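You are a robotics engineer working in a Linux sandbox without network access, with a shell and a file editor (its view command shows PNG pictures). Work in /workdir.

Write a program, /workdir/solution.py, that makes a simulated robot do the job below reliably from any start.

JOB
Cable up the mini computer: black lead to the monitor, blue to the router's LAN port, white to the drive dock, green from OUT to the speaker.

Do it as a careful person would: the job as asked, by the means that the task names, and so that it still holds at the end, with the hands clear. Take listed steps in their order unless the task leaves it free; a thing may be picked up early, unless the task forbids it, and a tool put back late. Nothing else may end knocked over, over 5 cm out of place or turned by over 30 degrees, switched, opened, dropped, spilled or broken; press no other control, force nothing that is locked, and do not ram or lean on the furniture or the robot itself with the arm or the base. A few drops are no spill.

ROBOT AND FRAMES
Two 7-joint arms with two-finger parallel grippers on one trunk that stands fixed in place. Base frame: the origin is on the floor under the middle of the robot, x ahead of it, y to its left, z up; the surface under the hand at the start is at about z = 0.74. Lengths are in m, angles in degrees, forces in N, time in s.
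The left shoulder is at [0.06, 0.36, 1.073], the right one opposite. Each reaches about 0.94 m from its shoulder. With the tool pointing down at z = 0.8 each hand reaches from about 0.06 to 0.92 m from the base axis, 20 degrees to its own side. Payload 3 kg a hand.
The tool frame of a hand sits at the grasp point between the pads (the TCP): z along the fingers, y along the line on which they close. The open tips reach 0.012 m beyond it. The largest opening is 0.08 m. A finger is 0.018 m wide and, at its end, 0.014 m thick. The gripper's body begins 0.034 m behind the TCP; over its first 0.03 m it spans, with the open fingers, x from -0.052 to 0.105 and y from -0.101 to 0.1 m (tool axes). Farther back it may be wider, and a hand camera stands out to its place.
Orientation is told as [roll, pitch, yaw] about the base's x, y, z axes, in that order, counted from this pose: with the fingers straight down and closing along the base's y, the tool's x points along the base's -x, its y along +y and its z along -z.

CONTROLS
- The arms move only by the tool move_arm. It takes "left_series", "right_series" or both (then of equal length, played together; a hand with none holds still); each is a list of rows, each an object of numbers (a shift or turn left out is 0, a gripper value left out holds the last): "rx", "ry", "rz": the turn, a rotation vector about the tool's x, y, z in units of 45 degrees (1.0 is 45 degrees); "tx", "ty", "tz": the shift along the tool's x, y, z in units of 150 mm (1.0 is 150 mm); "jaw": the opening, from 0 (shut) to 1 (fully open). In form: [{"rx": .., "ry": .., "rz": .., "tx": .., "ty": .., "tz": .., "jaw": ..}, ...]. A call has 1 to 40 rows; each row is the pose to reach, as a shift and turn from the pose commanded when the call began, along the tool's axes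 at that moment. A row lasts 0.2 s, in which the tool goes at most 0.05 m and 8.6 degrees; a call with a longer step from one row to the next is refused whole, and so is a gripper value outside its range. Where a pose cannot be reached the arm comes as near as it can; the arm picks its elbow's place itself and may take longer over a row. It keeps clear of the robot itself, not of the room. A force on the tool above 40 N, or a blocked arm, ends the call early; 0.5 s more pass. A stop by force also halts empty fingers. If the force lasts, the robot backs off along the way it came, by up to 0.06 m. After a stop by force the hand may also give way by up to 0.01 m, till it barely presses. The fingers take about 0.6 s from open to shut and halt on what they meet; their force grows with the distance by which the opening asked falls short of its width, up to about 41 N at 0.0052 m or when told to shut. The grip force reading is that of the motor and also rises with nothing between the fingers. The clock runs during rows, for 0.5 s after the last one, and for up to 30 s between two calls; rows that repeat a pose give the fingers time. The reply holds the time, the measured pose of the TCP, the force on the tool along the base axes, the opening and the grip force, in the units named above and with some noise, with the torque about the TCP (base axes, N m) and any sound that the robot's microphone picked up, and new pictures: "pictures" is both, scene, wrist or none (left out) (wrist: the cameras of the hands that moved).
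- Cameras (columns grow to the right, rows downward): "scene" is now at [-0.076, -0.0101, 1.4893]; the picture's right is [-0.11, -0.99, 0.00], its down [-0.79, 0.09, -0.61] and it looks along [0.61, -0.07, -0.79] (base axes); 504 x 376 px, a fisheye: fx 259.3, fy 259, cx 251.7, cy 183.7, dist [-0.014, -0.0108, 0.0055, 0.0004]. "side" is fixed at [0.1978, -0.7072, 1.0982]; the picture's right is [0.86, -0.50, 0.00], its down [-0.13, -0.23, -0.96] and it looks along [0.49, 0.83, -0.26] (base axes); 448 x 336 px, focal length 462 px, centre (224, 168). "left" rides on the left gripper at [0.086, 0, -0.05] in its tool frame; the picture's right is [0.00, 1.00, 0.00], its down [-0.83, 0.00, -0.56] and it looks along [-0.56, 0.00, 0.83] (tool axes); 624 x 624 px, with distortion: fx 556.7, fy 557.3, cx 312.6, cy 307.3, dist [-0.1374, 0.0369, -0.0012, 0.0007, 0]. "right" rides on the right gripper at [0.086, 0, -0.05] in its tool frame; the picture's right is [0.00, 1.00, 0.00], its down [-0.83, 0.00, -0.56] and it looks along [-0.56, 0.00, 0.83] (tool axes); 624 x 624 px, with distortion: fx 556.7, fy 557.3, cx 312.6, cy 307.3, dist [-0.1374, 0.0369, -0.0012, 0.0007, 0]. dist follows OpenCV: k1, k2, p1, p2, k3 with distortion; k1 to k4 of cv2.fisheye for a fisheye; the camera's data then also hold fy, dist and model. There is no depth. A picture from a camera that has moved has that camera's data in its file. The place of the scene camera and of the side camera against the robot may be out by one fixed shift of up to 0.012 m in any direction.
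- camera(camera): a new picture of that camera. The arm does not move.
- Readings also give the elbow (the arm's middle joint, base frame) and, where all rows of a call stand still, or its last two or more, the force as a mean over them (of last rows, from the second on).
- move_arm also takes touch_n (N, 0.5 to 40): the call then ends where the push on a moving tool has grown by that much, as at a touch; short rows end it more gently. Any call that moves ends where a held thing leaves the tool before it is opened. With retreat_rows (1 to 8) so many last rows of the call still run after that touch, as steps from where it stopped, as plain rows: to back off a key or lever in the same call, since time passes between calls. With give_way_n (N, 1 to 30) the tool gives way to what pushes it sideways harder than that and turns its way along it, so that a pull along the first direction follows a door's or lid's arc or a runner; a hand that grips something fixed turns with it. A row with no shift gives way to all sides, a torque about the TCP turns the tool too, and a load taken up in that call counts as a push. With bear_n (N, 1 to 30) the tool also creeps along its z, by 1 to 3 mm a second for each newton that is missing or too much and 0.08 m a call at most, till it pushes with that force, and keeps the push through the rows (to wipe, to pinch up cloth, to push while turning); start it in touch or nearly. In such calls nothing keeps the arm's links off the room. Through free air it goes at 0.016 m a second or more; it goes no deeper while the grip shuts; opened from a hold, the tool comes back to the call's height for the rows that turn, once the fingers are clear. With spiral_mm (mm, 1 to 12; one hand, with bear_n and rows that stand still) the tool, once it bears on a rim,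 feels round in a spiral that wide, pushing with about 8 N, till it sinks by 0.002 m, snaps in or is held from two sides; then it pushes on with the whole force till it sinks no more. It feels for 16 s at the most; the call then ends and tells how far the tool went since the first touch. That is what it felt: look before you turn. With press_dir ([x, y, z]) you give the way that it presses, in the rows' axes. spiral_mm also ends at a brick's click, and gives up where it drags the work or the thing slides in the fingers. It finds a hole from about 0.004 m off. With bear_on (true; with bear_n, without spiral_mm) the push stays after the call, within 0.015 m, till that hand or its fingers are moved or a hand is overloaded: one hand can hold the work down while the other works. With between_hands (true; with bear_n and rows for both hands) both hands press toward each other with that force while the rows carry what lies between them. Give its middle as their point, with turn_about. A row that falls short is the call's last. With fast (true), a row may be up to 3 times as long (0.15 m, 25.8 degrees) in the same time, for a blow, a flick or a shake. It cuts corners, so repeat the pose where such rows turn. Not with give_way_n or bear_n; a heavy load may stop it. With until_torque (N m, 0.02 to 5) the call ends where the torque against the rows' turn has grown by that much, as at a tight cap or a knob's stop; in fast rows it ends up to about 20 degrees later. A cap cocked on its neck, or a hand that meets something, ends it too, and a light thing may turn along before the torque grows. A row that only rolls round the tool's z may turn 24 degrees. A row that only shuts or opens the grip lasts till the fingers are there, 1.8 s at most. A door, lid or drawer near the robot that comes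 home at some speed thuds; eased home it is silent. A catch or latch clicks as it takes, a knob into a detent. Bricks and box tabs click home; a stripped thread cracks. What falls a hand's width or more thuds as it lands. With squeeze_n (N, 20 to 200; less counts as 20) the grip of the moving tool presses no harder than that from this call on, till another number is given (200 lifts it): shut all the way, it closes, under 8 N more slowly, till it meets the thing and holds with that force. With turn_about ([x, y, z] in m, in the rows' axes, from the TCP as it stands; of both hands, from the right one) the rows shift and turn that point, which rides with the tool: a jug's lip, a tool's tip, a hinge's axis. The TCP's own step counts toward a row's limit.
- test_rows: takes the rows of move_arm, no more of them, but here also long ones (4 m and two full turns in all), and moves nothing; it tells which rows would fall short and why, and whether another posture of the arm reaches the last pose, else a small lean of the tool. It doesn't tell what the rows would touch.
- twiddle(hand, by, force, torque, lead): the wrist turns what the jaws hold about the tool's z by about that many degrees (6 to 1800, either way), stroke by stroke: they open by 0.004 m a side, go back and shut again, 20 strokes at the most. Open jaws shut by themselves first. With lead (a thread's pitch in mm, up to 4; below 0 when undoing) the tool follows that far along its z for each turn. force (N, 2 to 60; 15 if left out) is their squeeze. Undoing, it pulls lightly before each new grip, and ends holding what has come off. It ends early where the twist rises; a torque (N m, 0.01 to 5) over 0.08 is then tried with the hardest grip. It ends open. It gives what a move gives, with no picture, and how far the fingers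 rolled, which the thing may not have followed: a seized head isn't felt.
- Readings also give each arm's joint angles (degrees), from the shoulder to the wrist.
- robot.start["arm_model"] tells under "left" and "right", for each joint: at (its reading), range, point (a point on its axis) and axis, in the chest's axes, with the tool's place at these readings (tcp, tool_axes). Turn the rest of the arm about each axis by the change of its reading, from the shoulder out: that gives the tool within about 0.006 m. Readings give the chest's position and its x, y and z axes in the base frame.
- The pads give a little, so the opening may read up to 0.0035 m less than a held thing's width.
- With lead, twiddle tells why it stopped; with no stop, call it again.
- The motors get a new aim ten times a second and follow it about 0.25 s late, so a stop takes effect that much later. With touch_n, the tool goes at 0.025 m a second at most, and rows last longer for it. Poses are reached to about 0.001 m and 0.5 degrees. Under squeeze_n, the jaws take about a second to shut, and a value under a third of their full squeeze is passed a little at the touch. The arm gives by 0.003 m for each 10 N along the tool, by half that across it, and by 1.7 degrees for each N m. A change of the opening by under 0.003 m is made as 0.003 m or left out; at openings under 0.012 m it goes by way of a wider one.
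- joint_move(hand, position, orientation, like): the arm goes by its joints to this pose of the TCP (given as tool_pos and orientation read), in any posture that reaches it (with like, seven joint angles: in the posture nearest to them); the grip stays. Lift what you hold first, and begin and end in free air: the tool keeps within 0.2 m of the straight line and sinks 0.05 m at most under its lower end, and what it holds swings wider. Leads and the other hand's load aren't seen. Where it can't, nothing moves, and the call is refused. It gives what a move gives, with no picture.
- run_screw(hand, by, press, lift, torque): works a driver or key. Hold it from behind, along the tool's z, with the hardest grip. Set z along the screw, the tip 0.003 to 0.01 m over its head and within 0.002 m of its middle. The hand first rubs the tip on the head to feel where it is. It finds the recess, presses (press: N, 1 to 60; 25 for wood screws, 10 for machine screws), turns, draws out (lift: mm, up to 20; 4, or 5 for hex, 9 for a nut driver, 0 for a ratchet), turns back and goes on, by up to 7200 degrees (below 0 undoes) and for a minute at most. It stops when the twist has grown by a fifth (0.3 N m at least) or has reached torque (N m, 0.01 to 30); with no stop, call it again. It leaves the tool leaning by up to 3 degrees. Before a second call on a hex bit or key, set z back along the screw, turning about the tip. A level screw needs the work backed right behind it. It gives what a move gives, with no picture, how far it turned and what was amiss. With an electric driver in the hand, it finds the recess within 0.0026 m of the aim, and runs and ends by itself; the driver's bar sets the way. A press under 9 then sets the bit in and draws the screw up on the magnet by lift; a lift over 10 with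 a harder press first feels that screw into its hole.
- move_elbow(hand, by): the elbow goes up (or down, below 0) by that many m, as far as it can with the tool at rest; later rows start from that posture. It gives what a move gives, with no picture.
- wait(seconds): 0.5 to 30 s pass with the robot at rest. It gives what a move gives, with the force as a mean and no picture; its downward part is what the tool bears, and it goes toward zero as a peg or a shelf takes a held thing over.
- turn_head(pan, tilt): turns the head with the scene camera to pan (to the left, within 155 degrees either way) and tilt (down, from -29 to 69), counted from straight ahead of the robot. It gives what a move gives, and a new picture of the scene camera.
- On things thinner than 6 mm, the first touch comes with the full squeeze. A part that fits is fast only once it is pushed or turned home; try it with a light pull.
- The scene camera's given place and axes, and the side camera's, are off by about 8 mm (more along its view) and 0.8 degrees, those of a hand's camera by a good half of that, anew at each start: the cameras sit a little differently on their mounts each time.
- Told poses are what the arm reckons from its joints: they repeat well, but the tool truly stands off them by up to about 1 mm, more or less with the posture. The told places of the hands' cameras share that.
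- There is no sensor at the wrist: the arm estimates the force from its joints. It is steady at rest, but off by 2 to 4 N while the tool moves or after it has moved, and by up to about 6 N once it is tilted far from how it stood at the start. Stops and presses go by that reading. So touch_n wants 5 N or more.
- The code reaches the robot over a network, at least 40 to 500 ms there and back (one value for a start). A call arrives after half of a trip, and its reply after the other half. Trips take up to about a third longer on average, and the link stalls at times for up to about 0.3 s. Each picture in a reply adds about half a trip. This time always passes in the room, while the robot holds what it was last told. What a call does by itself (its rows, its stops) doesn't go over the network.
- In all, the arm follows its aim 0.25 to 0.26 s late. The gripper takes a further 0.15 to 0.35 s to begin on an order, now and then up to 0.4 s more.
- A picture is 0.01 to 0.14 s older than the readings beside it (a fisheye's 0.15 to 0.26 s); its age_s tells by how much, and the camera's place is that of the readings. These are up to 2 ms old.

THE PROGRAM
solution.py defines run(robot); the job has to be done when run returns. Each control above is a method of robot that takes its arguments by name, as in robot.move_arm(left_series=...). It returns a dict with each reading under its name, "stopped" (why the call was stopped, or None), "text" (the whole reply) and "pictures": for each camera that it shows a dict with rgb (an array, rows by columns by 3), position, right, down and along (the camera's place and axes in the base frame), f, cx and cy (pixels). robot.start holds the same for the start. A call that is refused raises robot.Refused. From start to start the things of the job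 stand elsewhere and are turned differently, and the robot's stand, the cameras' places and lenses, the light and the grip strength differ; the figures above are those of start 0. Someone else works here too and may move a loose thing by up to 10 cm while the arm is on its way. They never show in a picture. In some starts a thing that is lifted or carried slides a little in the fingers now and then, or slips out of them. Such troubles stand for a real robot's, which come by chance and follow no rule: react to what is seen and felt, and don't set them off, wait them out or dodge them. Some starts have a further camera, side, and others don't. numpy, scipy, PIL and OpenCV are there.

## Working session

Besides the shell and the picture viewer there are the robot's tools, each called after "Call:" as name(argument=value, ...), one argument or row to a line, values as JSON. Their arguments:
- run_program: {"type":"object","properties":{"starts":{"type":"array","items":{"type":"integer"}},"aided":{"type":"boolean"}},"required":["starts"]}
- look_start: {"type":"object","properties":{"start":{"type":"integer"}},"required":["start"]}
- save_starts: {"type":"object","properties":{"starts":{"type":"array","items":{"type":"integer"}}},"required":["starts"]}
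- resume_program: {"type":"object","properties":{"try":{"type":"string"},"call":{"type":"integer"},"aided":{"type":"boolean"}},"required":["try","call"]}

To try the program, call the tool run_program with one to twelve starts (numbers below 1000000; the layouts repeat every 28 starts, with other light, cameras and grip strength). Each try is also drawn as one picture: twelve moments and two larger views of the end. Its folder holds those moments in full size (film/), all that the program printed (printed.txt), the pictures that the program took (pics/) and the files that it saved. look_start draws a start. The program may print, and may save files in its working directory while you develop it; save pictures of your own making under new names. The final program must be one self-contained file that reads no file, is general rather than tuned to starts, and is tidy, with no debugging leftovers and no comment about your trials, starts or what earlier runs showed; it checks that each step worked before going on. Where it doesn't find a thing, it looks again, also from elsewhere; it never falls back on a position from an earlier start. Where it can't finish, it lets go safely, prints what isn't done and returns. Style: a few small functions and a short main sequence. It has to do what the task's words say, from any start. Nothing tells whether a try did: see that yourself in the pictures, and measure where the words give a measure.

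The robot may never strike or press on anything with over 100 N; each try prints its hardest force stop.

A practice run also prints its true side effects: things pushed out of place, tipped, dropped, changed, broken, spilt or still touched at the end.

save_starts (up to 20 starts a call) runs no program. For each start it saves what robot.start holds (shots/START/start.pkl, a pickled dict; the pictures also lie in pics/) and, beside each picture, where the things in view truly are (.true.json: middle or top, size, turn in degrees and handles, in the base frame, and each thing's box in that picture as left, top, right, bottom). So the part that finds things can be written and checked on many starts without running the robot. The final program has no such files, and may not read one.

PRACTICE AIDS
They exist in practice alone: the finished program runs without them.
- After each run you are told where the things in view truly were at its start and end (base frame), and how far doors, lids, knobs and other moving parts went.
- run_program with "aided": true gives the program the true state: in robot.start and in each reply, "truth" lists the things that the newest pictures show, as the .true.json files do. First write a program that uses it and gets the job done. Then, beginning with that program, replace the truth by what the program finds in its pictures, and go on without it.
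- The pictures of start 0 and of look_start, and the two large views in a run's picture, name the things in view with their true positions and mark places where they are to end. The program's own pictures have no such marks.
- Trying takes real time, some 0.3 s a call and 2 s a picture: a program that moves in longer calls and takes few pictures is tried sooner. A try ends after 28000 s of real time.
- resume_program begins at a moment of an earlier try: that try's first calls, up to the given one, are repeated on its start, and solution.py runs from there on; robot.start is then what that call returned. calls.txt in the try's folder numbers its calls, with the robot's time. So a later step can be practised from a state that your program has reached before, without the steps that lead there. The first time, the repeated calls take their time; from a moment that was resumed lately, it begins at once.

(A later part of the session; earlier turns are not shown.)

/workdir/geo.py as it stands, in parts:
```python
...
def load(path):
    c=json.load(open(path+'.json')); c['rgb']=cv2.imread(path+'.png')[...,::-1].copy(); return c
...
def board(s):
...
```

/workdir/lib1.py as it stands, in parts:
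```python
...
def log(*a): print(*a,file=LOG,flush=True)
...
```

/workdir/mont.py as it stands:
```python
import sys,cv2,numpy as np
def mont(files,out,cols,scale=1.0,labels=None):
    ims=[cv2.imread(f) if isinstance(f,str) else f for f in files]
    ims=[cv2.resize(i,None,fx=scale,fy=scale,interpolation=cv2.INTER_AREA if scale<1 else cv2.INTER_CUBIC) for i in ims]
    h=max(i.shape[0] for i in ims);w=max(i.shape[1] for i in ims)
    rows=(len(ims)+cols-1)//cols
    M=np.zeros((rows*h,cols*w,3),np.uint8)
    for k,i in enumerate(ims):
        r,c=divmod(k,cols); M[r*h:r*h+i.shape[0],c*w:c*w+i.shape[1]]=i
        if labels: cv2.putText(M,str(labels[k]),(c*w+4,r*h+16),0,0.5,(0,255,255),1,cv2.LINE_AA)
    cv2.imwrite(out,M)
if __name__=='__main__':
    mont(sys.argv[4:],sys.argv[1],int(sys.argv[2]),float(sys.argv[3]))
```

View /workdir/start0/pics/000_scene.png

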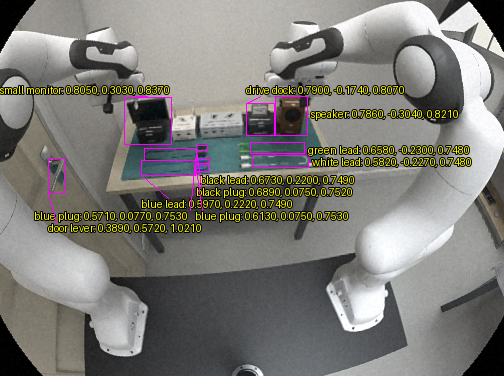

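```bash
cd /workdir && ls runs/007_start0 runs/007_start0/pics runs/005_start13/pics | head -150; cat runs/007_start0/log.txt | cut -c1-220; cat e3.py; cat e2.py
```

```text
runs/005_start13/pics:
000_left.json
000_left.png
000_right.json
000_right.png
000_scene.json
000_scene.png
000_side.json
000_side.png
003_left.json
003_left.png
005_left.json
005_left.png
006_left.json
006_left.png
009_left.json
009_left.png
010_left.json
010_left.png
011_left.json
011_left.png
013_left.json
013_left.png
014_left.json
014_left.png
015_left.json
015_left.png
017_left.json
017_left.png
018_left.json
018_left.png
019_left.json
019_left.png
020_left.json
020_left.png
022_left.json
022_left.png
023_left.json
023_left.png
025_left.json
025_left.png
026_left.json
026_left.png
027_left.json
027_left.png
029_left.json
029_left.png
030_left.json
030_left.png
031_left.json
031_left.png
033_left.json
033_left.png
039_right.json
039_right.png
040_right.json
040_right.png
041_right.json
041_right.png
044_right.json
044_right.png
045_right.json
045_right.png
047_right.json
047_right.png
048_right.json
048_right.png
049_right.json
049_right.png
051_right.json
051_right.png
052_right.json
052_right.png
053_right.json
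053_right.png
055_right.json
055_right.png
056_right.json
056_right.png
057_right.json
057_right.png
059_right.json
059_right.png
060_right.json
060_right.png
062_right.json
062_right.png
063_right.json
063_right.png
064_right.json
064_right.png
066_right.json
066_right.png
067_right.json
067_right.png
068_right.json
068_right.png

runs/007_start0:
calls.txt
film
film.png
hist.pkl
log.txt
pics
printed.txt
solution.py

runs/007_start0/pics:
000_left.json
000_left.png
000_right.json
000_right.png
000_scene.json
000_scene.png
000_side.json
000_side.png
005_left.json
005_left.png
006_left.json
006_left.png
007_left.json
007_left.png
008_left.json
008_left.png
010_left.json
010_left.png
011_side.json
011_side.png
012_left.json
012_left.png
015_left.json
015_left.png
042_left.json
042_left.png
043_side.json
043_side.png
056_left.json
056_left.png
t=1.8 r [0.4503, -0.4, 1.0997] [0.2, -0.1, 0.0] err [ 0.3  0.  -0.3] F [1.5, -0.1, 0.7] gap 0.0799 0.1  
t=4.9 l [0.6469, 0.0871, 0.8618] [3.3, -14.8, -92.6] err [-0.2  0.3  0.7] F [-0.8, 0.1, 0.1] gap 0.0227 0.1  
t=6.7 l [0.6471, 0.0864, 0.7809] [2.7, -14.9, -92.7] err [ 0.  -0.4 -0.2] F [-0.4, -1.1, -1.1] gap 0.0227 0.1  
t=7.6 l [0.6469, 0.0868, 0.7754] [3.2, -15.4, -92.4] err [-0.2  0.  -0.7] F [0.3, 0.0, -0.5] gap 0.0227 0.0  
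t=9.2 l [0.6474, 0.0875, 0.7618] [3.3, -14.9, -92.8] err [0.3 0.7 0.7] F [0.1, 0.5, -0.7] gap 0.0227 0.1  
t=10.5 l [0.6472, 0.0863, 0.7613] [3.3, -14.9, -92.8] err [ 0.1 -0.5  0.2] F [0.4, 0.7, 0.3] gap 0.0191 41.2  
t=11.7 l [0.6363, 0.0865, 0.7904] [3.1, -14.9, -92.3] err [-0.9  0.2 -0.9] F [-1.5, -0.2, -1.0] gap 0.0191 41.2  
t=15.1 l [0.6867, 0.3069, 0.7939] [0.0, -15.0, -2.2] err [ 1.5 -1.1  0.4] F [-1.2, -0.8, -1.1] gap 0.0191 41.0  
t=16.3 l [0.7047, 0.3081, 0.7888] [0.0, -14.9, -1.7] err [-0.5  0.7  0.3] F [-0.2, 0.5, -0.6] gap 0.0191 40.4  
t=17.7 l [0.7225, 0.3068, 0.788] [0.0, -14.9, -1.7] err [ 0.3 -0.  -0.5] F [-0.3, 0.4, -0.3] gap 0.0191 41.2  
t=18.9 l [0.7225, 0.3068, 0.7894] [0.0, -14.9, -1.7] err [ 0.3 -0.   0.9] F [-0.1, 0.1, -0.5] gap 0.0191 41.2  
t=20.1 l [0.7233, 0.3067, 0.789] [0.0, -14.9, -1.6] err [-0.2 -0.1 -0.4] F [0.2, 0.3, -0.1] gap 0.0191 41.1  
t=21.2 l [0.7245, 0.3066, 0.7891] [0.0, -14.9, -1.7] err [ 0.2 -0.1  0.1] F [0.1, 0.2, -0.4] gap 0.0191 41.1  
t=22.4 l [0.7253, 0.3065, 0.7894] [0.0, -15.0, -1.7] err [-0.2 -0.1  0.3] F [0.0, -0.1, 0.8] gap 0.0191 41.3  
t=23.5 l [0.7259, 0.3064, 0.7895] [0.0, -14.9, -1.6] err [-0.4 -0.1  0.1] F [-1.6, 0.3, 0.3] gap 0.0191 40.7  
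t=24.7 l [0.7264, 0.3062, 0.7896] [0.0, -14.9, -1.7] err [-0.5 -0.2  0.1] F [-2.5, 0.0, 0.3] gap 0.0191 41.2  
t=25.9 l [0.7276, 0.3061, 0.7895] [0.0, -14.8, -1.8] err [ 0.2 -0.1 -0.1] F [-4.7, -1.1, 0.6] gap 0.0191 40.9  
t=27.1 l [0.728, 0.3059, 0.7894] [0.0, -14.9, -1.8] err [-0.6 -0.2 -0.1] F [-6.8, -1.0, 2.5] gap 0.0191 41.0  
t=28.2 l [0.728, 0.3059, 0.7894] [0.0, -14.9, -1.7] err [-1.  0.  0.] F [-8.0, -0.6, 2.9] gap 0.0191 41.2  
t=29.4 l [0.7279, 0.3058, 0.7894] [0.0, -14.8, -1.7] err [-1.1 -0.1  0. ] F [-11.0, -0.5, 3.8] gap 0.0191 40.9  
t=30.5 l [0.7287, 0.3057, 0.7895] [0.1, -14.7, -1.7] err [-0.2 -0.1  0.1] F [-12.3, -0.1, 4.1] gap 0.0191 41.2  
t=31.7 l [0.7288, 0.3056, 0.7895] [0.1, -14.6, -1.7] err [-0.9 -0.1  0. ] F [-17.0, 0.3, 5.4] gap 0.0191 41.3  
t=32.8 l [0.729, 0.3055, 0.7895] [0.2, -14.6, -1.7] err [-0.8 -0.1  0. ] F [-19.8, 0.5, 6.1] gap 0.0191 41.4  
t=34.0 l [0.729, 0.3055, 0.7895] [0.2, -14.6, -1.8] err [-1.  0.  0.] F [-19.6, 0.5, 6.0] gap 0.0191 41.4  
t=35.1 l [0.7292, 0.3055, 0.7895] [0.2, -14.5, -1.8] err [-0.8  0.   0. ] F [-23.3, -0.6, 6.9] gap 0.0191 40.9  
t=36.3 l [0.735, 0.3055, 0.7887] [0.1, -14.9, -1.9] err [ 4.8  0.  -0.8] F [-7.8, -0.1, 0.8] gap 0.0191 41.3  ['heard: snap']
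t=37.4 l [0.7353, 0.3055, 0.7887] [0.1, -14.9, -1.9] err [-0.7  0.   0. ] F [-10.0, -0.1, 1.9] gap 0.0191 40.8  
t=38.6 l [0.7354, 0.3055, 0.7888] [0.1, -14.8, -1.9] err [-0.9  0.   0.1] F [-12.9, 0.1, 2.7] gap 0.0191 41.1  
t=39.7 l [0.7355, 0.3055, 0.7888] [0.1, -14.6, -1.8] err [-0.9  0.   0. ] F [-15.8, 0.5, 3.7] gap 0.0191 41.7  
t=40.9 l [0.7359, 0.3055, 0.789] [0.1, -14.5, -1.8] err [-0.6  0.   0.2] F [-18.7, 0.8, 4.6] gap 0.0191 41.3  
t=42.0 l [0.736, 0.3055, 0.789] [0.1, -14.4, -1.8] err [-0.9  0.   0. ] F [-21.5, 1.1, 5.4] gap 0.0191 41.5  
t=43.2 l [0.7361, 0.3056, 0.789] [0.0, -14.3, -1.9] err [-0.9  0.1  0. ] F [-24.9, -0.1, 6.2] gap 0.0191 41.0  
t=44.4 l [0.7362, 0.3056, 0.7891] [0.0, -14.2, -1.9] err [-0.9  0.   0.1] F [-28.1, 0.1, 6.9] gap 0.0191 41.1  
t=45.7 l [0.7363, 0.3056, 0.789] [0.0, -14.3, -1.9] err [ 1.1 -0.  -0.1] F [-24.7, -0.2, 6.2] gap 0.0191 41.0  
t=46.8 l [0.7364, 0.3055, 0.789] [0.1, -14.4, -1.8] err [ 1.1 -0.1  0. ] F [-21.4, 1.0, 5.4] gap 0.0191 40.9  
t=48.0 l [0.7363, 0.3054, 0.789] [0.1, -14.5, -1.8] err [ 0.9 -0.1  0. ] F [-18.3, 0.7, 4.5] gap 0.0191 41.1  
t=49.1 l [0.7363, 0.3054, 0.789] [0.1, -14.5, -1.9] err [ 1. -0.  0.] F [-15.3, 0.4, 3.7] gap 0.0191 41.3  
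t=50.3 l [0.7363, 0.3054, 0.7889] [0.1, -14.6, -1.9] err [ 1.  -0.  -0.1] F [-12.3, 0.1, 2.7] gap 0.0191 41.1  
t=51.4 l [0.7362, 0.3054, 0.7889] [0.1, -14.8, -1.9] err [ 0.9 -0.   0. ] F [-6.5, -0.6, 1.1] gap 0.0191 40.8  
t=52.6 l [0.7362, 0.3055, 0.7888] [0.1, -14.9, -1.9] err [ 1.   0.1 -0.1] F [-3.5, -0.8, 0.2] gap 0.0191 41.1  
t=53.8 l [0.7362, 0.3055, 0.7888] [0.1, -15.0, -1.9] err [ 1. -0.  0.] F [-0.5, -1.7, -0.7] gap 0.0191 41.0  
t=54.9 l [0.7361, 0.3055, 0.7888] [0.1, -15.1, -1.9] err [ 0.9 -0.   0. ] F [2.6, -1.9, -1.5] gap 0.0191 40.9  
t=56.1 l [0.736, 0.3056, 0.7887] [0.0, -15.2, -1.9] err [ 0.9  0.1 -0.1] F [5.6, -1.9, -2.3] gap 0.0191 40.6  
def run(robot):
    b=Bot(robot)
    B,yaw=board_truth(robot)
    ex=B(1,0,0)-B(0,0,0); ey=B(0,1,0)-B(0,0,0)
    h='left'
    b.go('right',[([0.45,-0.4,1.1],ori(0,0))])
    Q=Rot.from_rotvec(-ey*np.radians(3)).as_matrix()@ori(yaw-90,15)
    g=B(0.0172,0.081+0.0065+0.001,0.752)
    zt=0.746+0.012*np.cos(np.radians(15))+0.006*np.sin(np.radians(15))+0.002
    p=g-Q[:,2]*(zt-0.752)/np.cos(np.radians(15))
    b.go(h,[(p+[0,0,0.1],Q)],jaw=0.023)
    b.go(h,[(p+[0,0,0.02],Q)],step=0.02,hold=1)
    b.go(h,[(p+[0,0,0.015],Q)],hold=1,pictures='wrist')
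    b.go(h,[(p,Q)],step=0.004,hold=1,touch_n=6,pictures='wrist')
    b.go(h,[(p,Q)],jaw=0,pictures='wrist')
    b.by(h,[-0.01,0,0.03],step=0.015,pictures='wrist')
    off=Q.T@(g-p)   # grip point in tool
    Q2=ori(yaw,15)
    port=B(0.1173,0.312+0.0013,0.7794)
    nose=0.027
    pre=port-ex*(nose+0.02)-Q2@off
    b.go(h,[(B(0.0,0.2,0.80),ori(yaw-45,15)),(pre-ex*0.02+[0,0,0.005],Q2)],step=0.02,pictures='wrist')
    b.cam('side')
    b.go(h,[(pre,Q2)],hold=2,pictures='wrist')
    b.go(h,[(pre+ex*0.017,Q2)],hold=2,step=0.01)
    b.go(h,[(pre+ex*0.017,Q2)],hold=2,pictures='wrist')
    for i in range(24):
        L=b.by(h,ex*0.001,hold=2)
        if -np.dot(L[h+'_contact_force'],ex)>25: break
    b.cam(h); b.cam('side')
    for i in range(14):
        L=b.by(h,-ex*0.001,hold=2)
        if np.dot(L[h+'_contact_force'],ex)>4: break
    b.cam(h)
def run(robot):
    b=Bot(robot)
    B,yaw=board_truth(robot)
    print(B(0,0,0),yaw)
    def view(h,target,dist,yw,tilt,roll=0):
        Q=ori(yaw+yw,tilt,roll)
        cam=np.array(target)-dist*(Q@[-0.56,0,0.83])
        p=cam-Q@[0.086,0,-0.05]
        b.go(h,[(p,Q)],hold=2,pictures='wrist')
    for h,o,sg,ys in (('left','right',1,(0.312,0.14,0.05)),('right','left',-1,(-0.295,-0.165,-0.02))):
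        b.go(o,[([0.45,-0.4*sg,1.1],ori(0,0))])
        b.go(h,[(B(0.0,0.15*sg,1.0),ori(yaw,0))])
        b.go(h,[(B(0.0,0.15*sg,1.0),ori(yaw,56))],pictures='wrist')
        b.go(h,[(B(0.0,0.15*sg,1.0),ori(yaw,56))],jaw=0.04,hold=4,pictures='wrist')
        b.go(h,[(B(0.0,0.15*sg,1.0),ori(yaw,56))],jaw=0.015,hold=4,pictures='wrist')
        b.go(h,[(B(0.0,0.15*sg,1.0),ori(yaw,15))],jaw=0.08)
        for y in ys:
            b.go(h,[(B(0.07,y,0.82),ori(yaw,30))],hold=2,pictures='wrist')
            b.go(h,[(B(0.06,y,0.83),ori(yaw,15))],hold=2,pictures='wrist')
            b.go(h,[(B(0.0,y,0.83),ori(yaw,30))],hold=2,pictures='wrist')
        T=B(0.118,0.08*sg,0.776)
        for dist,yw,tilt,roll in ((0.25,0,20,0),(0.25,35,20,0),(0.25,-35,20,0),(0.3,0,0,0),(0.3,0,35,0),(0.27,0,15,20),(0.27,0,15,-20),(0.36,0,15,0)):
            view(h,T,dist,yw,tilt,roll)
        b.go(h,[(B(0.04,0.08*sg,0.87),ori(yaw,-10))],hold=2,pictures='wrist')
        b.go(h,[(B(0.0,0.04*sg,0.87),ori(yaw-90*sg,-20))],hold=2,pictures='wrist')
        b.go(h,[(B(0.0,0.15*sg,1.0),ori(yaw,0))])
```

```bash
cd /workdir && python3 mont.py v/a.png 4 0.62 runs/007_start0/pics/{005,007,008,010,012,015,042,056}_left.png && python3 mont.py v/b.png 3 0.7 runs/005_start{0,13,15}/pics/031_left.png runs/005_start{0,13,15}/pics/067_right.png
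```

```text
[ WARN:0@0.007] global loadsave.cpp:275 findDecoder imread_('runs/005_start0/pics/031_left.png'): can't open/read file: check file path/integrity
Traceback (most recent call last):
  File "/workdir/mont.py", line 13, in <module>
    mont(sys.argv[4:],sys.argv[1],int(sys.argv[2]),float(sys.argv[3]))
    ~~~~^^^^^^^^^^^^^^^^^^^^^^^^^^^^^^^^^^^^^^^^^^^^^^^^^^^^^^^^^^^^^^
  File "/workdir/mont.py", line 4, in mont
    ims=[cv2.resize(i,None,fx=scale,fy=scale,interpolation=cv2.INTER_AREA if scale<1 else cv2.INTER_CUBIC) for i in ims]
         ~~~~~~~~~~^^^^^^^^^^^^^^^^^^^^^^^^^^^^^^^^^^^^^^^^^^^^^^^^^^^^^^^^^^^^^^^^^^^^^^^^^^^^^^^^^^^^^^^
cv2.error: OpenCV(4.12.0) /io/opencv/modules/imgproc/src/resize.cpp:4208: error: (-215:Assertion failed) !ssize.empty() in function 'resize'
```

View /workdir/v/a.png

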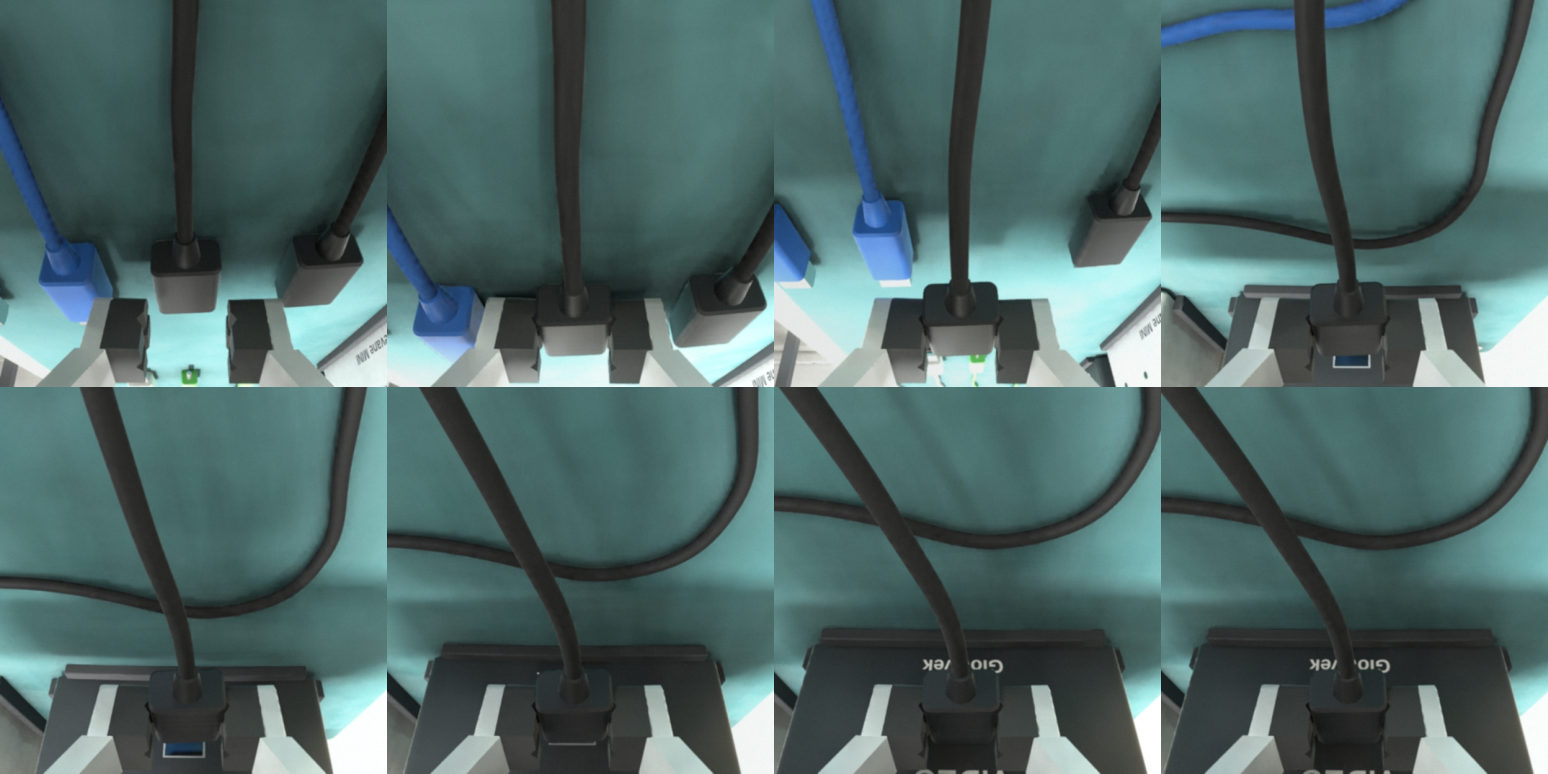

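View /workdir/v/b.png

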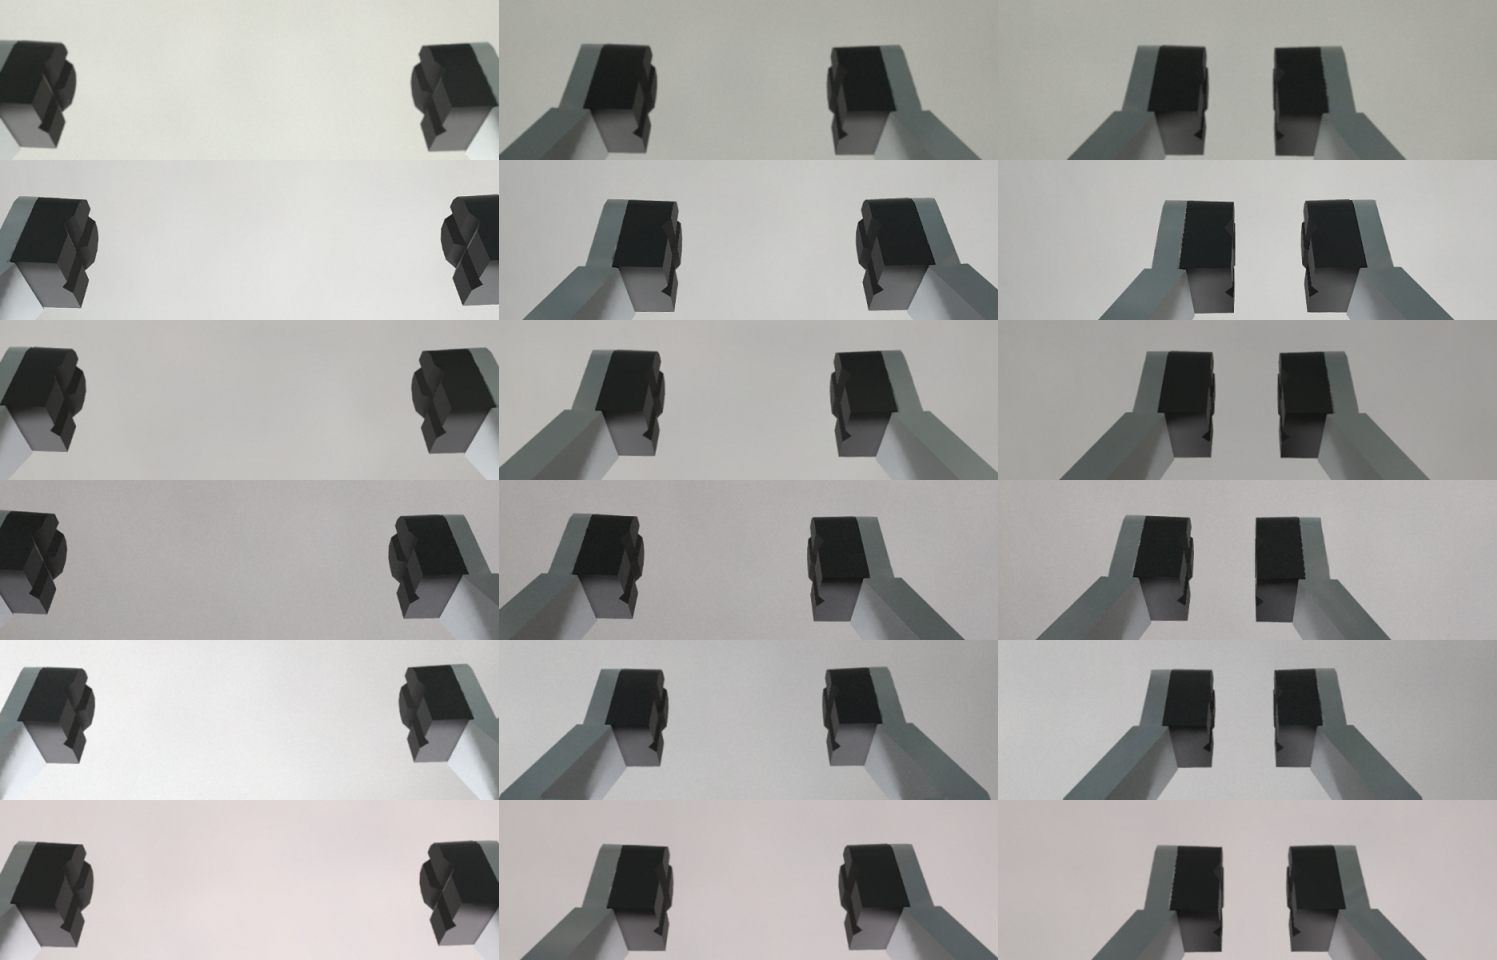

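```bash
cd /workdir && L=""; for s in 0 13 15; do L="$L $(ls runs/005_start$s/pics/*_left.png | tail -2) $(ls runs/005_start$s/pics/*_right.png | tail -2)"; done; python3 mont.py v/b.png 4 0.62 $L
```

```text
(no output)
```

View /workdir/v/b.png

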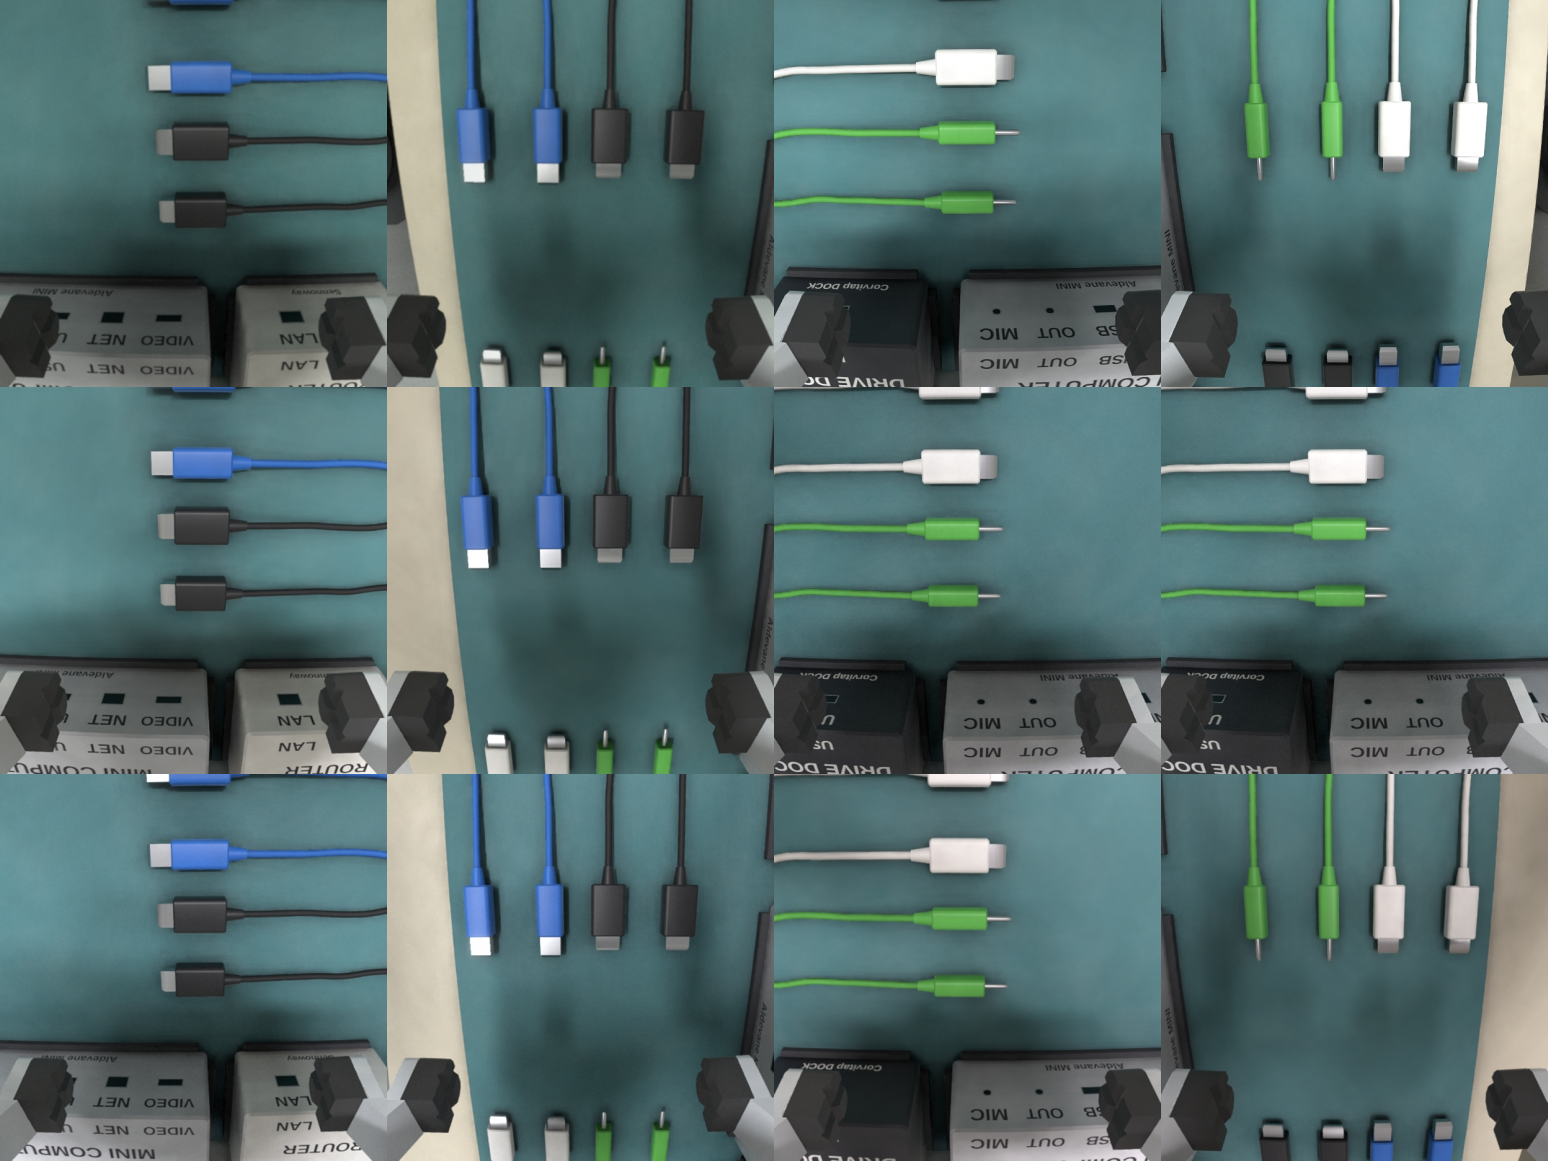

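```bash
mkdir -p /workdir/src && cd /workdir && cat > src/a_geo.py <<'EOF'
"""Cable up the mini computer with four leads, using the hand cameras.

Lengths are in metres and angles in degrees; poses are 4 x 4 matrices.
Board frame: x = 0 at the device faces, x into them, y to the left, z = 0 on the mat.
Plug frame: origin in the middle of the body's front face, x along the nose, z up.
"""
from collections import namedtuple

import cv2
import numpy as np
from numpy.linalg import inv, norm
from scipy.ndimage import gaussian_filter1d, map_coordinates
from scipy.optimize import least_squares
from scipy.spatial.transform import Rotation

# ---------------------------------------------------------------- the things
Socket = namedtuple("Socket", "y width height")          # height 0: a round hole
Lead = namedtuple("Lead", "name width height nose shade hue sockets")

SOCKETS = {
    "monitor": Socket(0.312, 0.0145, 0.0052),
    "router WAN": Socket(0.184, 0.0123, 0.0086),
    "router LAN": Socket(0.140, 0.0123, 0.0086),
    "computer VIDEO": Socket(0.066, 0.0145, 0.0052),
    "computer NET": Socket(0.032, 0.0123, 0.0086),
    "computer USB": Socket(-0.002, 0.0126, 0.0052),
    "computer OUT": Socket(-0.036, 0.0042, 0),
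    "computer MIC": Socket(-0.068, 0.0042, 0),
    "drive dock": Socket(-0.165, 0.0126, 0.0052),
    "speaker": Socket(-0.295, 0.0042, 0),
}
# nose: length, width, height; shade: log colour against the mat; hue: weights that show its outline
LEADS = [
    Lead("black", 0.020, 0.012, (0.009, 0.014, 0.0046), (-0.53, -0.86, -0.86), (1.5, -1.25, -1.25),
         ("monitor", "computer VIDEO")),
    Lead("blue", 0.015, 0.014, (0.013, 0.0117, 0.008), (-0.53, -0.28, 0.22), (0, -1.5, 1.5),
         ("router LAN", "computer NET")),
    Lead("white", 0.017, 0.011, (0.009, 0.012, 0.0046), (0.9, 0.52, 0.52), (2, -0.5, -0.5),
         ("drive dock", "computer USB")),
    Lead("green", 0.011, 0.011, (0.014, 0.0035, 0.0035), (0.52, 0.69, -0.01), (0, 1.5, -1.5),
         ("speaker", "computer OUT")),
]
BODY, RELIEF, SOCKET_Z = 0.030, 0.010, 0.0334
MAT_Z, MAT_FRONT, MAT_SIDE = 0.746, -0.197, 0.42
DEVICES = [(0.26, 0.364, 0.062), (0.11, 0.214, 0.062), (-0.09, 0.09, 0.062),      # y from, y to, height
           (-0.217, -0.113, 0.062), (-0.345, -0.245, 0.15)]


# ---------------------------------------------------------------- geometry
def frame(place=(0, 0, 0), yaw=0, pitch=0, roll=0):
    pose = np.eye(4)
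    pose[:3, :3] = Rotation.from_euler("xyz", [roll, pitch, yaw], degrees=True).as_matrix()
    pose[:3, 3] = place
    return pose


def hand_frame(place, yaw=0, tilt=0, roll=0):
    """A tool pose with the fingers down, their tips swung ahead by tilt."""
    return frame(place, yaw, -tilt, roll) @ np.diag([-1.0, 1, -1, 1])


def twist(step):
    """The pose for a shift (three numbers) and a rotation vector (three more)."""
    pose = frame(step[:3])
    pose[:3, :3] = Rotation.from_rotvec(step[3:6]).as_matrix()
    return pose


def untwist(pose):
    return np.r_[pose[:3, 3], Rotation.from_matrix(pose[:3, :3]).as_rotvec()]


def place(pose, points):
    return np.asarray(points) @ pose[:3, :3].T + pose[:3, 3]


def heading(pose):
    return np.degrees(np.arctan2(pose[1, 0], pose[0, 0]))


def lattice(*axes):
    return np.stack(np.meshgrid(*axes, indexing="ij"), -1)


def camera_pose(picture):
    pose = frame(picture["position"])
    u, _, v = np.linalg.svd(np.array([picture["right"], picture["down"], picture["along"]]).T)
    pose[:3, :3] = u @ v
    return pose


class View:
    """A picture in log colours, with the pose of its camera in the frame that points are given in."""

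    def __init__(self, picture, pose):
        self.picture, self.pose = picture, pose
        self.colour = np.log(np.asarray(picture["rgb"], np.float32) + 12)

    def project(self, points, pose=None):
        local = place(inv(self.pose if pose is None else pose), points)
        lens, k = self.picture, self.picture["dist"]
        xy = local[..., :2] / np.maximum(local[..., 2:], 1e-3)
        r = np.maximum(norm(xy, axis=-1, keepdims=True), 1e-9)
        if len(k) == 4:
            a = np.arctan(r)
            xy = xy / r * a * (1 + k[0] * a ** 2 + k[1] * a ** 4 + k[2] * a ** 6 + k[3] * a ** 8)
        else:
            p = np.array([k[3], k[2]])
            xy = xy * (1 + k[0] * r ** 2 + k[1] * r ** 4 + 2 * (xy @ p)[..., None]) + p * r ** 2
        return xy * [lens["f"], lens["fy"]] + [lens["cx"], lens["cy"]]

    def sample(self, points):
        """The log colours at a grid of points; NaN outside the picture."""
        at = np.clip(self.project(points), -99, 9999).astype(np.float32)
        return cv2.remap(self.colour, at, None, cv2.INTER_LINEAR, borderValue=(np.nan,) * 3)


# ---------------------------------------------------------------- seeing the board
def tealness(colour):
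    r, g, b = np.moveaxis(colour, -1, 0)
    return np.clip((g - r - 0.1) / 0.08, 0, 1) * np.clip((0.3 - abs(b - g)) / 0.1, 0, 1) * np.clip(g - 3.9, 0, 0.2) / 0.2


def find_board(views, cell=0.004):
    """Match the teal mat's outline in base-frame views. Gives the board's pose and a score up to 1."""
    floor = lattice(np.arange(0.2, 1.3, cell), np.arange(-0.8, 0.9, cell), [MAT_Z])[:, :, 0]
    seen = np.array([tealness(view.sample(floor)) for view in views])
    teal = np.nan_to_num(np.fmax.reduce(seen), nan=0.25).astype(np.float32)
    patch = lattice(np.arange(-0.32, 0.14, cell), np.arange(-0.52, 0.52, cell), [0])[:, :, 0]
    found = []
    for yaw in np.arange(-20, 20.1, 0.5):
        x, y, _ = np.moveaxis(place(frame(yaw=-yaw), patch), -1, 0)
        outside = np.maximum(MAT_FRONT - x, abs(y) - MAT_SIDE)
        mat = (outside < 0) & (x < -0.006)
        rest = (outside > 0) & (outside < 0.04) & (x < 0.03)
        for low, high, _ in DEVICES:
            rest |= (x > -0.006) & (x < 0.05) & (y > low) & (y < high)
        match = cv2.matchTemplate(teal, (mat / mat.sum() - rest / rest.sum()).astype(np.float32), cv2.TM_CCORR)
        i, j = np.unravel_index(match.argmax(), match.shape)
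        found.append((frame(floor[i, j] - patch[0, 0], yaw), match[i, j]))
    return max(found, key=lambda f: f[1])


def find_hole(view, socket, near, window, cell=0.000125):
    """The point on the face plane, within window of near, at which the view shows this socket; or None."""
    half = np.array([socket.width, socket.height or socket.width]) / 2
    n = ((half + 0.002) / cell).astype(int)
    yz = lattice(np.arange(-n[0], n[0] + 1), np.arange(-n[1], n[1] + 1)) * cell
    rim = (abs(yz) - half).max(-1) if socket.height else norm(yz, axis=-1) - half[0]
    kernel = rim * np.exp(-(rim / 0.00045) ** 2 / 2)
    kernel /= np.where(kernel > 0, kernel[kernel > 0].sum(), -kernel[kernel < 0].sum())
    m = int(window / cell)
    grid = near + lattice([0], *(np.arange(-k - m, k + m + 1) * cell for k in n))[0]
    grey = view.sample(grid).mean(-1)
    if np.isnan(grey).any():
        return None
    match = cv2.matchTemplate(grey, kernel.astype(np.float32), cv2.TM_CCORR)
    i, j = np.unravel_index(match.argmax(), match.shape)
    if match[i, j] < 0.1 or not (0 < i < 2 * m and 0 < j < 2 * m):
        return None
    fine = [(a - c) / (2 * (a - 2 * b + c)) for a, b, c in (match[i - 1:i + 2, j], match[i, j - 1:j + 2])]
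    return near + cell * np.array([0, i + fine[0] - m, j + fine[1] - m])


def adjust_camera(shots, mount, board):
    """Fit the camera's mount and the board's pose to the sockets in (picture, tool pose) shots."""
    holes = np.array([(0, s.y, SOCKET_Z) for s in SOCKETS.values()])
    views = [View(picture, None) for picture, _ in shots]

    def fitted(x):
        return mount @ twist(x[:6]), board @ twist(np.r_[x[6:9], 0, 0, x[9]])

    def cameras(x):
        new_mount, new_board = fitted(x)
        return [inv(new_board) @ tool @ new_mount for _, tool in shots]

    def misses(x):
        at = [view.project(holes, pose) for view, pose in zip(views, cameras(x))]
        return np.concatenate([at[v][h] - pixel for v, h, pixel in sightings] + [x[:6] * 50])

    x = np.zeros(10)
    for window, spread in ((0.012, 4), (0.005, 1.5), (0.002, 0.8)):
        sightings = []
        for v, (view, pose) in enumerate(zip(views, cameras(x))):
            view.pose = pose
            for h, socket in enumerate(SOCKETS.values()):
                hole = find_hole(view, socket, holes[h], window)
                if hole is not None:
                    sightings.append((v, h, view.project(hole)))
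        if len(sightings) < 12:
            return mount, board, 0
        x = least_squares(misses, x, loss="cauchy", f_scale=spread, x_scale=0.001).x
    return *fitted(x), int((norm(misses(x)[:-6].reshape(-1, 2), axis=1) < 1.2).sum())
EOF
cat > u1.py <<'EOF'
import sys,pickle,time
exec(open('src/a_geo.py').read())
import geo
np.set_printoptions(precision=1,suppress=True,linewidth=160)
def true_board(s):
    o,yaw,_=geo.board(s); o[2]=0.746
    return frame(o,np.degrees(yaw))@frame((0.117,0,0))
if __name__=='__main__':
  for s in range(28):
    st=pickle.load(open(f'shots/{s}/start.pkl','rb'))
    P=st['pictures']; t=time.time()
    out=[]
    for cs in (('scene','left','right'),('scene',)):
        B,sc=find_board([View(P[c],camera_pose(P[c])) for c in cs])
        E=inv(true_board(s))@B
        out+=[E[:2,3]*1000,round(heading(E),1),round(float(sc),2)]
    print(s,*out,round(time.time()-t,1),st['left_tool_pos'],st['right_tool_pos'],true_board(s)[:2,3].round(3).tolist(),round(heading(true_board(s)),1))
EOF
python3 u1.py
```

```text
0 [14.8 23.8] 0.3 0.72 [18.4 35.9] 0.3 0.87 0.7 [0.6181, 0.3205, 1.0424] [0.6025, -0.2493, 1.0081] [0.744, -0.007] -1.8
1 [42.9 -1.4] -2.2 0.62 [31.  -2.8] 0.3 0.75 0.7 [0.5593, 0.2929, 1.0879] [0.6273, -0.2756, 1.0769] [0.778, 0.05] -6.8
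2 [-0.1  3.7] -0.1 0.87 [3.8 7.8] 0.4 0.88 0.6 [0.5994, 0.2925, 1.0858] [0.6155, -0.1434, 1.0556] [0.776, 0.08] -1.4
3 [2.  5.5] -0.0 0.73 [22.  21.5] -0.0 0.77 0.7 [0.5114, 0.3419, 1.0875] [0.4084, -0.0393, 1.1006] [0.81, 0.183] 0.0
4 [0.1 0.7] 0.4 0.67 [23.7  9.9] -1.1 0.8 0.6 [0.4525, 0.2473, 1.0394] [0.579, -0.1617, 1.1094] [0.784, 0.051] -2.9
5 [ 19.5 -11. ] 1.5 0.67 [ 27.4 -15.1] 0.5 0.82 0.6 [0.5917, 0.3165, 1.0317] [0.548, -0.1569, 1.0158] [0.788, 0.059] 1.0
6 [  2.9 -12.1] 0.8 0.77 [ 11.1 -15.9] 0.3 0.82 0.6 [0.5384, 0.285, 1.0448] [0.56, -0.1415, 1.0659] [0.761, 0.084] -1.8
7 [ 6.4 10.4] 2.0 0.79 [14.6 14.2] 0.5 0.83 0.6 [0.4311, 0.2954, 1.0442] [0.6433, -0.1206, 1.085] [0.798, 0.081] 1.5
8 [1.9 5.2] 1.9 0.82 [13.9  5.9] 0.4 0.83 0.6 [0.5621, 0.3152, 1.0277] [0.4999, -0.1778, 1.0136] [0.766, 0.051] -2.9
9 [ 7.9 11.4] 0.7 0.61 [31.8 19.8] 0.7 0.78 0.7 [0.4825, 0.2479, 1.0647] [0.5776, -0.1255, 1.018] [0.8, 0.085] -0.7
10 [ 1.6 11.3] 0.1 0.79 [ 1.6 11.3] 1.1 0.84 0.7 [0.5784, 0.3051, 1.0894] [0.5134, -0.2023, 1.0511] [0.742, 0.025] 0.4
11 [-6.7 20.9] -0.5 0.83 [-7.  24.9] -0.5 0.89 0.6 [0.5379, 0.2521, 1.1021] [0.5948, -0.2384, 1.0249] [0.757, 0.063] -4.0
12 [-6.9  2.6] 2.3 0.73 [-21.   21.2] 0.3 0.88 0.6 [0.5557, 0.2658, 1.1041] [0.6322, -0.2536, 1.0776] [0.775, -0.007] -6.3
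13 [-2.7 -2.2] -0.3 0.87 [ 1.3 -1.8] -1.3 0.87 0.7 [0.5194, 0.3228, 1.0349] [0.4059, -0.0563, 1.0702] [0.779, 0.166] -6.2
14 [52.6 -2.8] -0.7 0.58 [36.5 -6.3] 0.8 0.79 0.7 [0.5404, 0.2628, 1.0753] [0.5829, -0.1977, 1.1045] [0.779, 0.081] 1.7
15 [7.8 3. ] 1.3 0.89 [8.2 7. ] 1.3 0.87 0.7 [0.6346, 0.2862, 1.0319] [0.6081, -0.1561, 1.0512] [0.773, 0.06] 6.2
16 [0.9 5.9] 0.7 0.8 [ 8.8 18. ] -0.3 0.88 0.7 [0.4707, 0.27, 1.0839] [0.5314, -0.2342, 1.0974] [0.791, 0.05] -0.7
17 [-8.5  2.3] 1.6 0.85 [-8.5  2.3] 1.1 0.88 0.7 [0.5259, 0.3128, 1.104] [0.6022, -0.1719, 1.0367] [0.792, 0.046] 0.4
18 [49.2 -2.7] -0.3 0.56 [ 45.5 -10.9] 0.2 0.81 0.7 [0.4246, 0.2964, 1.0502] [0.6511, -0.1972, 1.057] [0.819, 0.133] -2.2
19 [ 2.1 -7.6] -0.3 0.88 [ 2.1 -7.6] -0.3 0.87 0.7 [0.5642, 0.2885, 1.0243] [0.6693, -0.2021, 1.1002] [0.774, 0.052] -0.7
20 [17.9  1.1] -0.1 0.7 [21.7  5.3] -0.1 0.85 0.7 [0.5635, 0.2478, 1.0924] [0.5011, -0.246, 1.073] [0.754, -0.016] -3.4
21 [3.6 4.7] -0.2 0.76 [19.6  3.9] 0.8 0.8 0.6 [0.5761, 0.3235, 1.1024] [0.5601, -0.1953, 1.0997] [0.769, 0.079] 2.7
22 [  9.2 -12.2] 1.1 0.78 [ 13.  -16.4] 0.1 0.85 0.6 [0.5964, 0.3402, 1.0966] [0.6145, -0.1717, 1.0974] [0.794, 0.112] 2.4
23 [ 7.2 11.6] -0.7 0.84 [23.2 15.4] 0.3 0.87 0.7 [0.6289, 0.2903, 1.056] [0.5995, -0.1461, 1.1173] [0.781, 0.044] 0.7
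24 [-0.6  1. ] 0.1 0.89 [-0.9  5. ] 0.1 0.89 0.7 [0.4364, 0.2859, 1.1163] [0.5521, -0.1238, 1.0385] [0.78, 0.059] -4.6
25 [18.9 -1.9] 0.1 0.72 [22.9 -2.2] 0.6 0.86 0.7 [0.5716, 0.3095, 1.1151] [0.6365, -0.1985, 1.1034] [0.793, 0.068] 5.4
26 [-10.4  -8.2] 0.4 0.81 [-10.4 -16.2] 0.4 0.84 0.6 [0.5578, 0.2353, 1.0498] [0.5385, -0.1454, 1.0431] [0.734, 0.064] -0.4
27 [12.3  8. ] 2.5 0.59 [31.5 24.8] -0.5 0.76 0.7 [0.5732, 0.246, 1.1139] [0.606, -0.1387, 1.0537] [0.755, 0.081] -2.5
```

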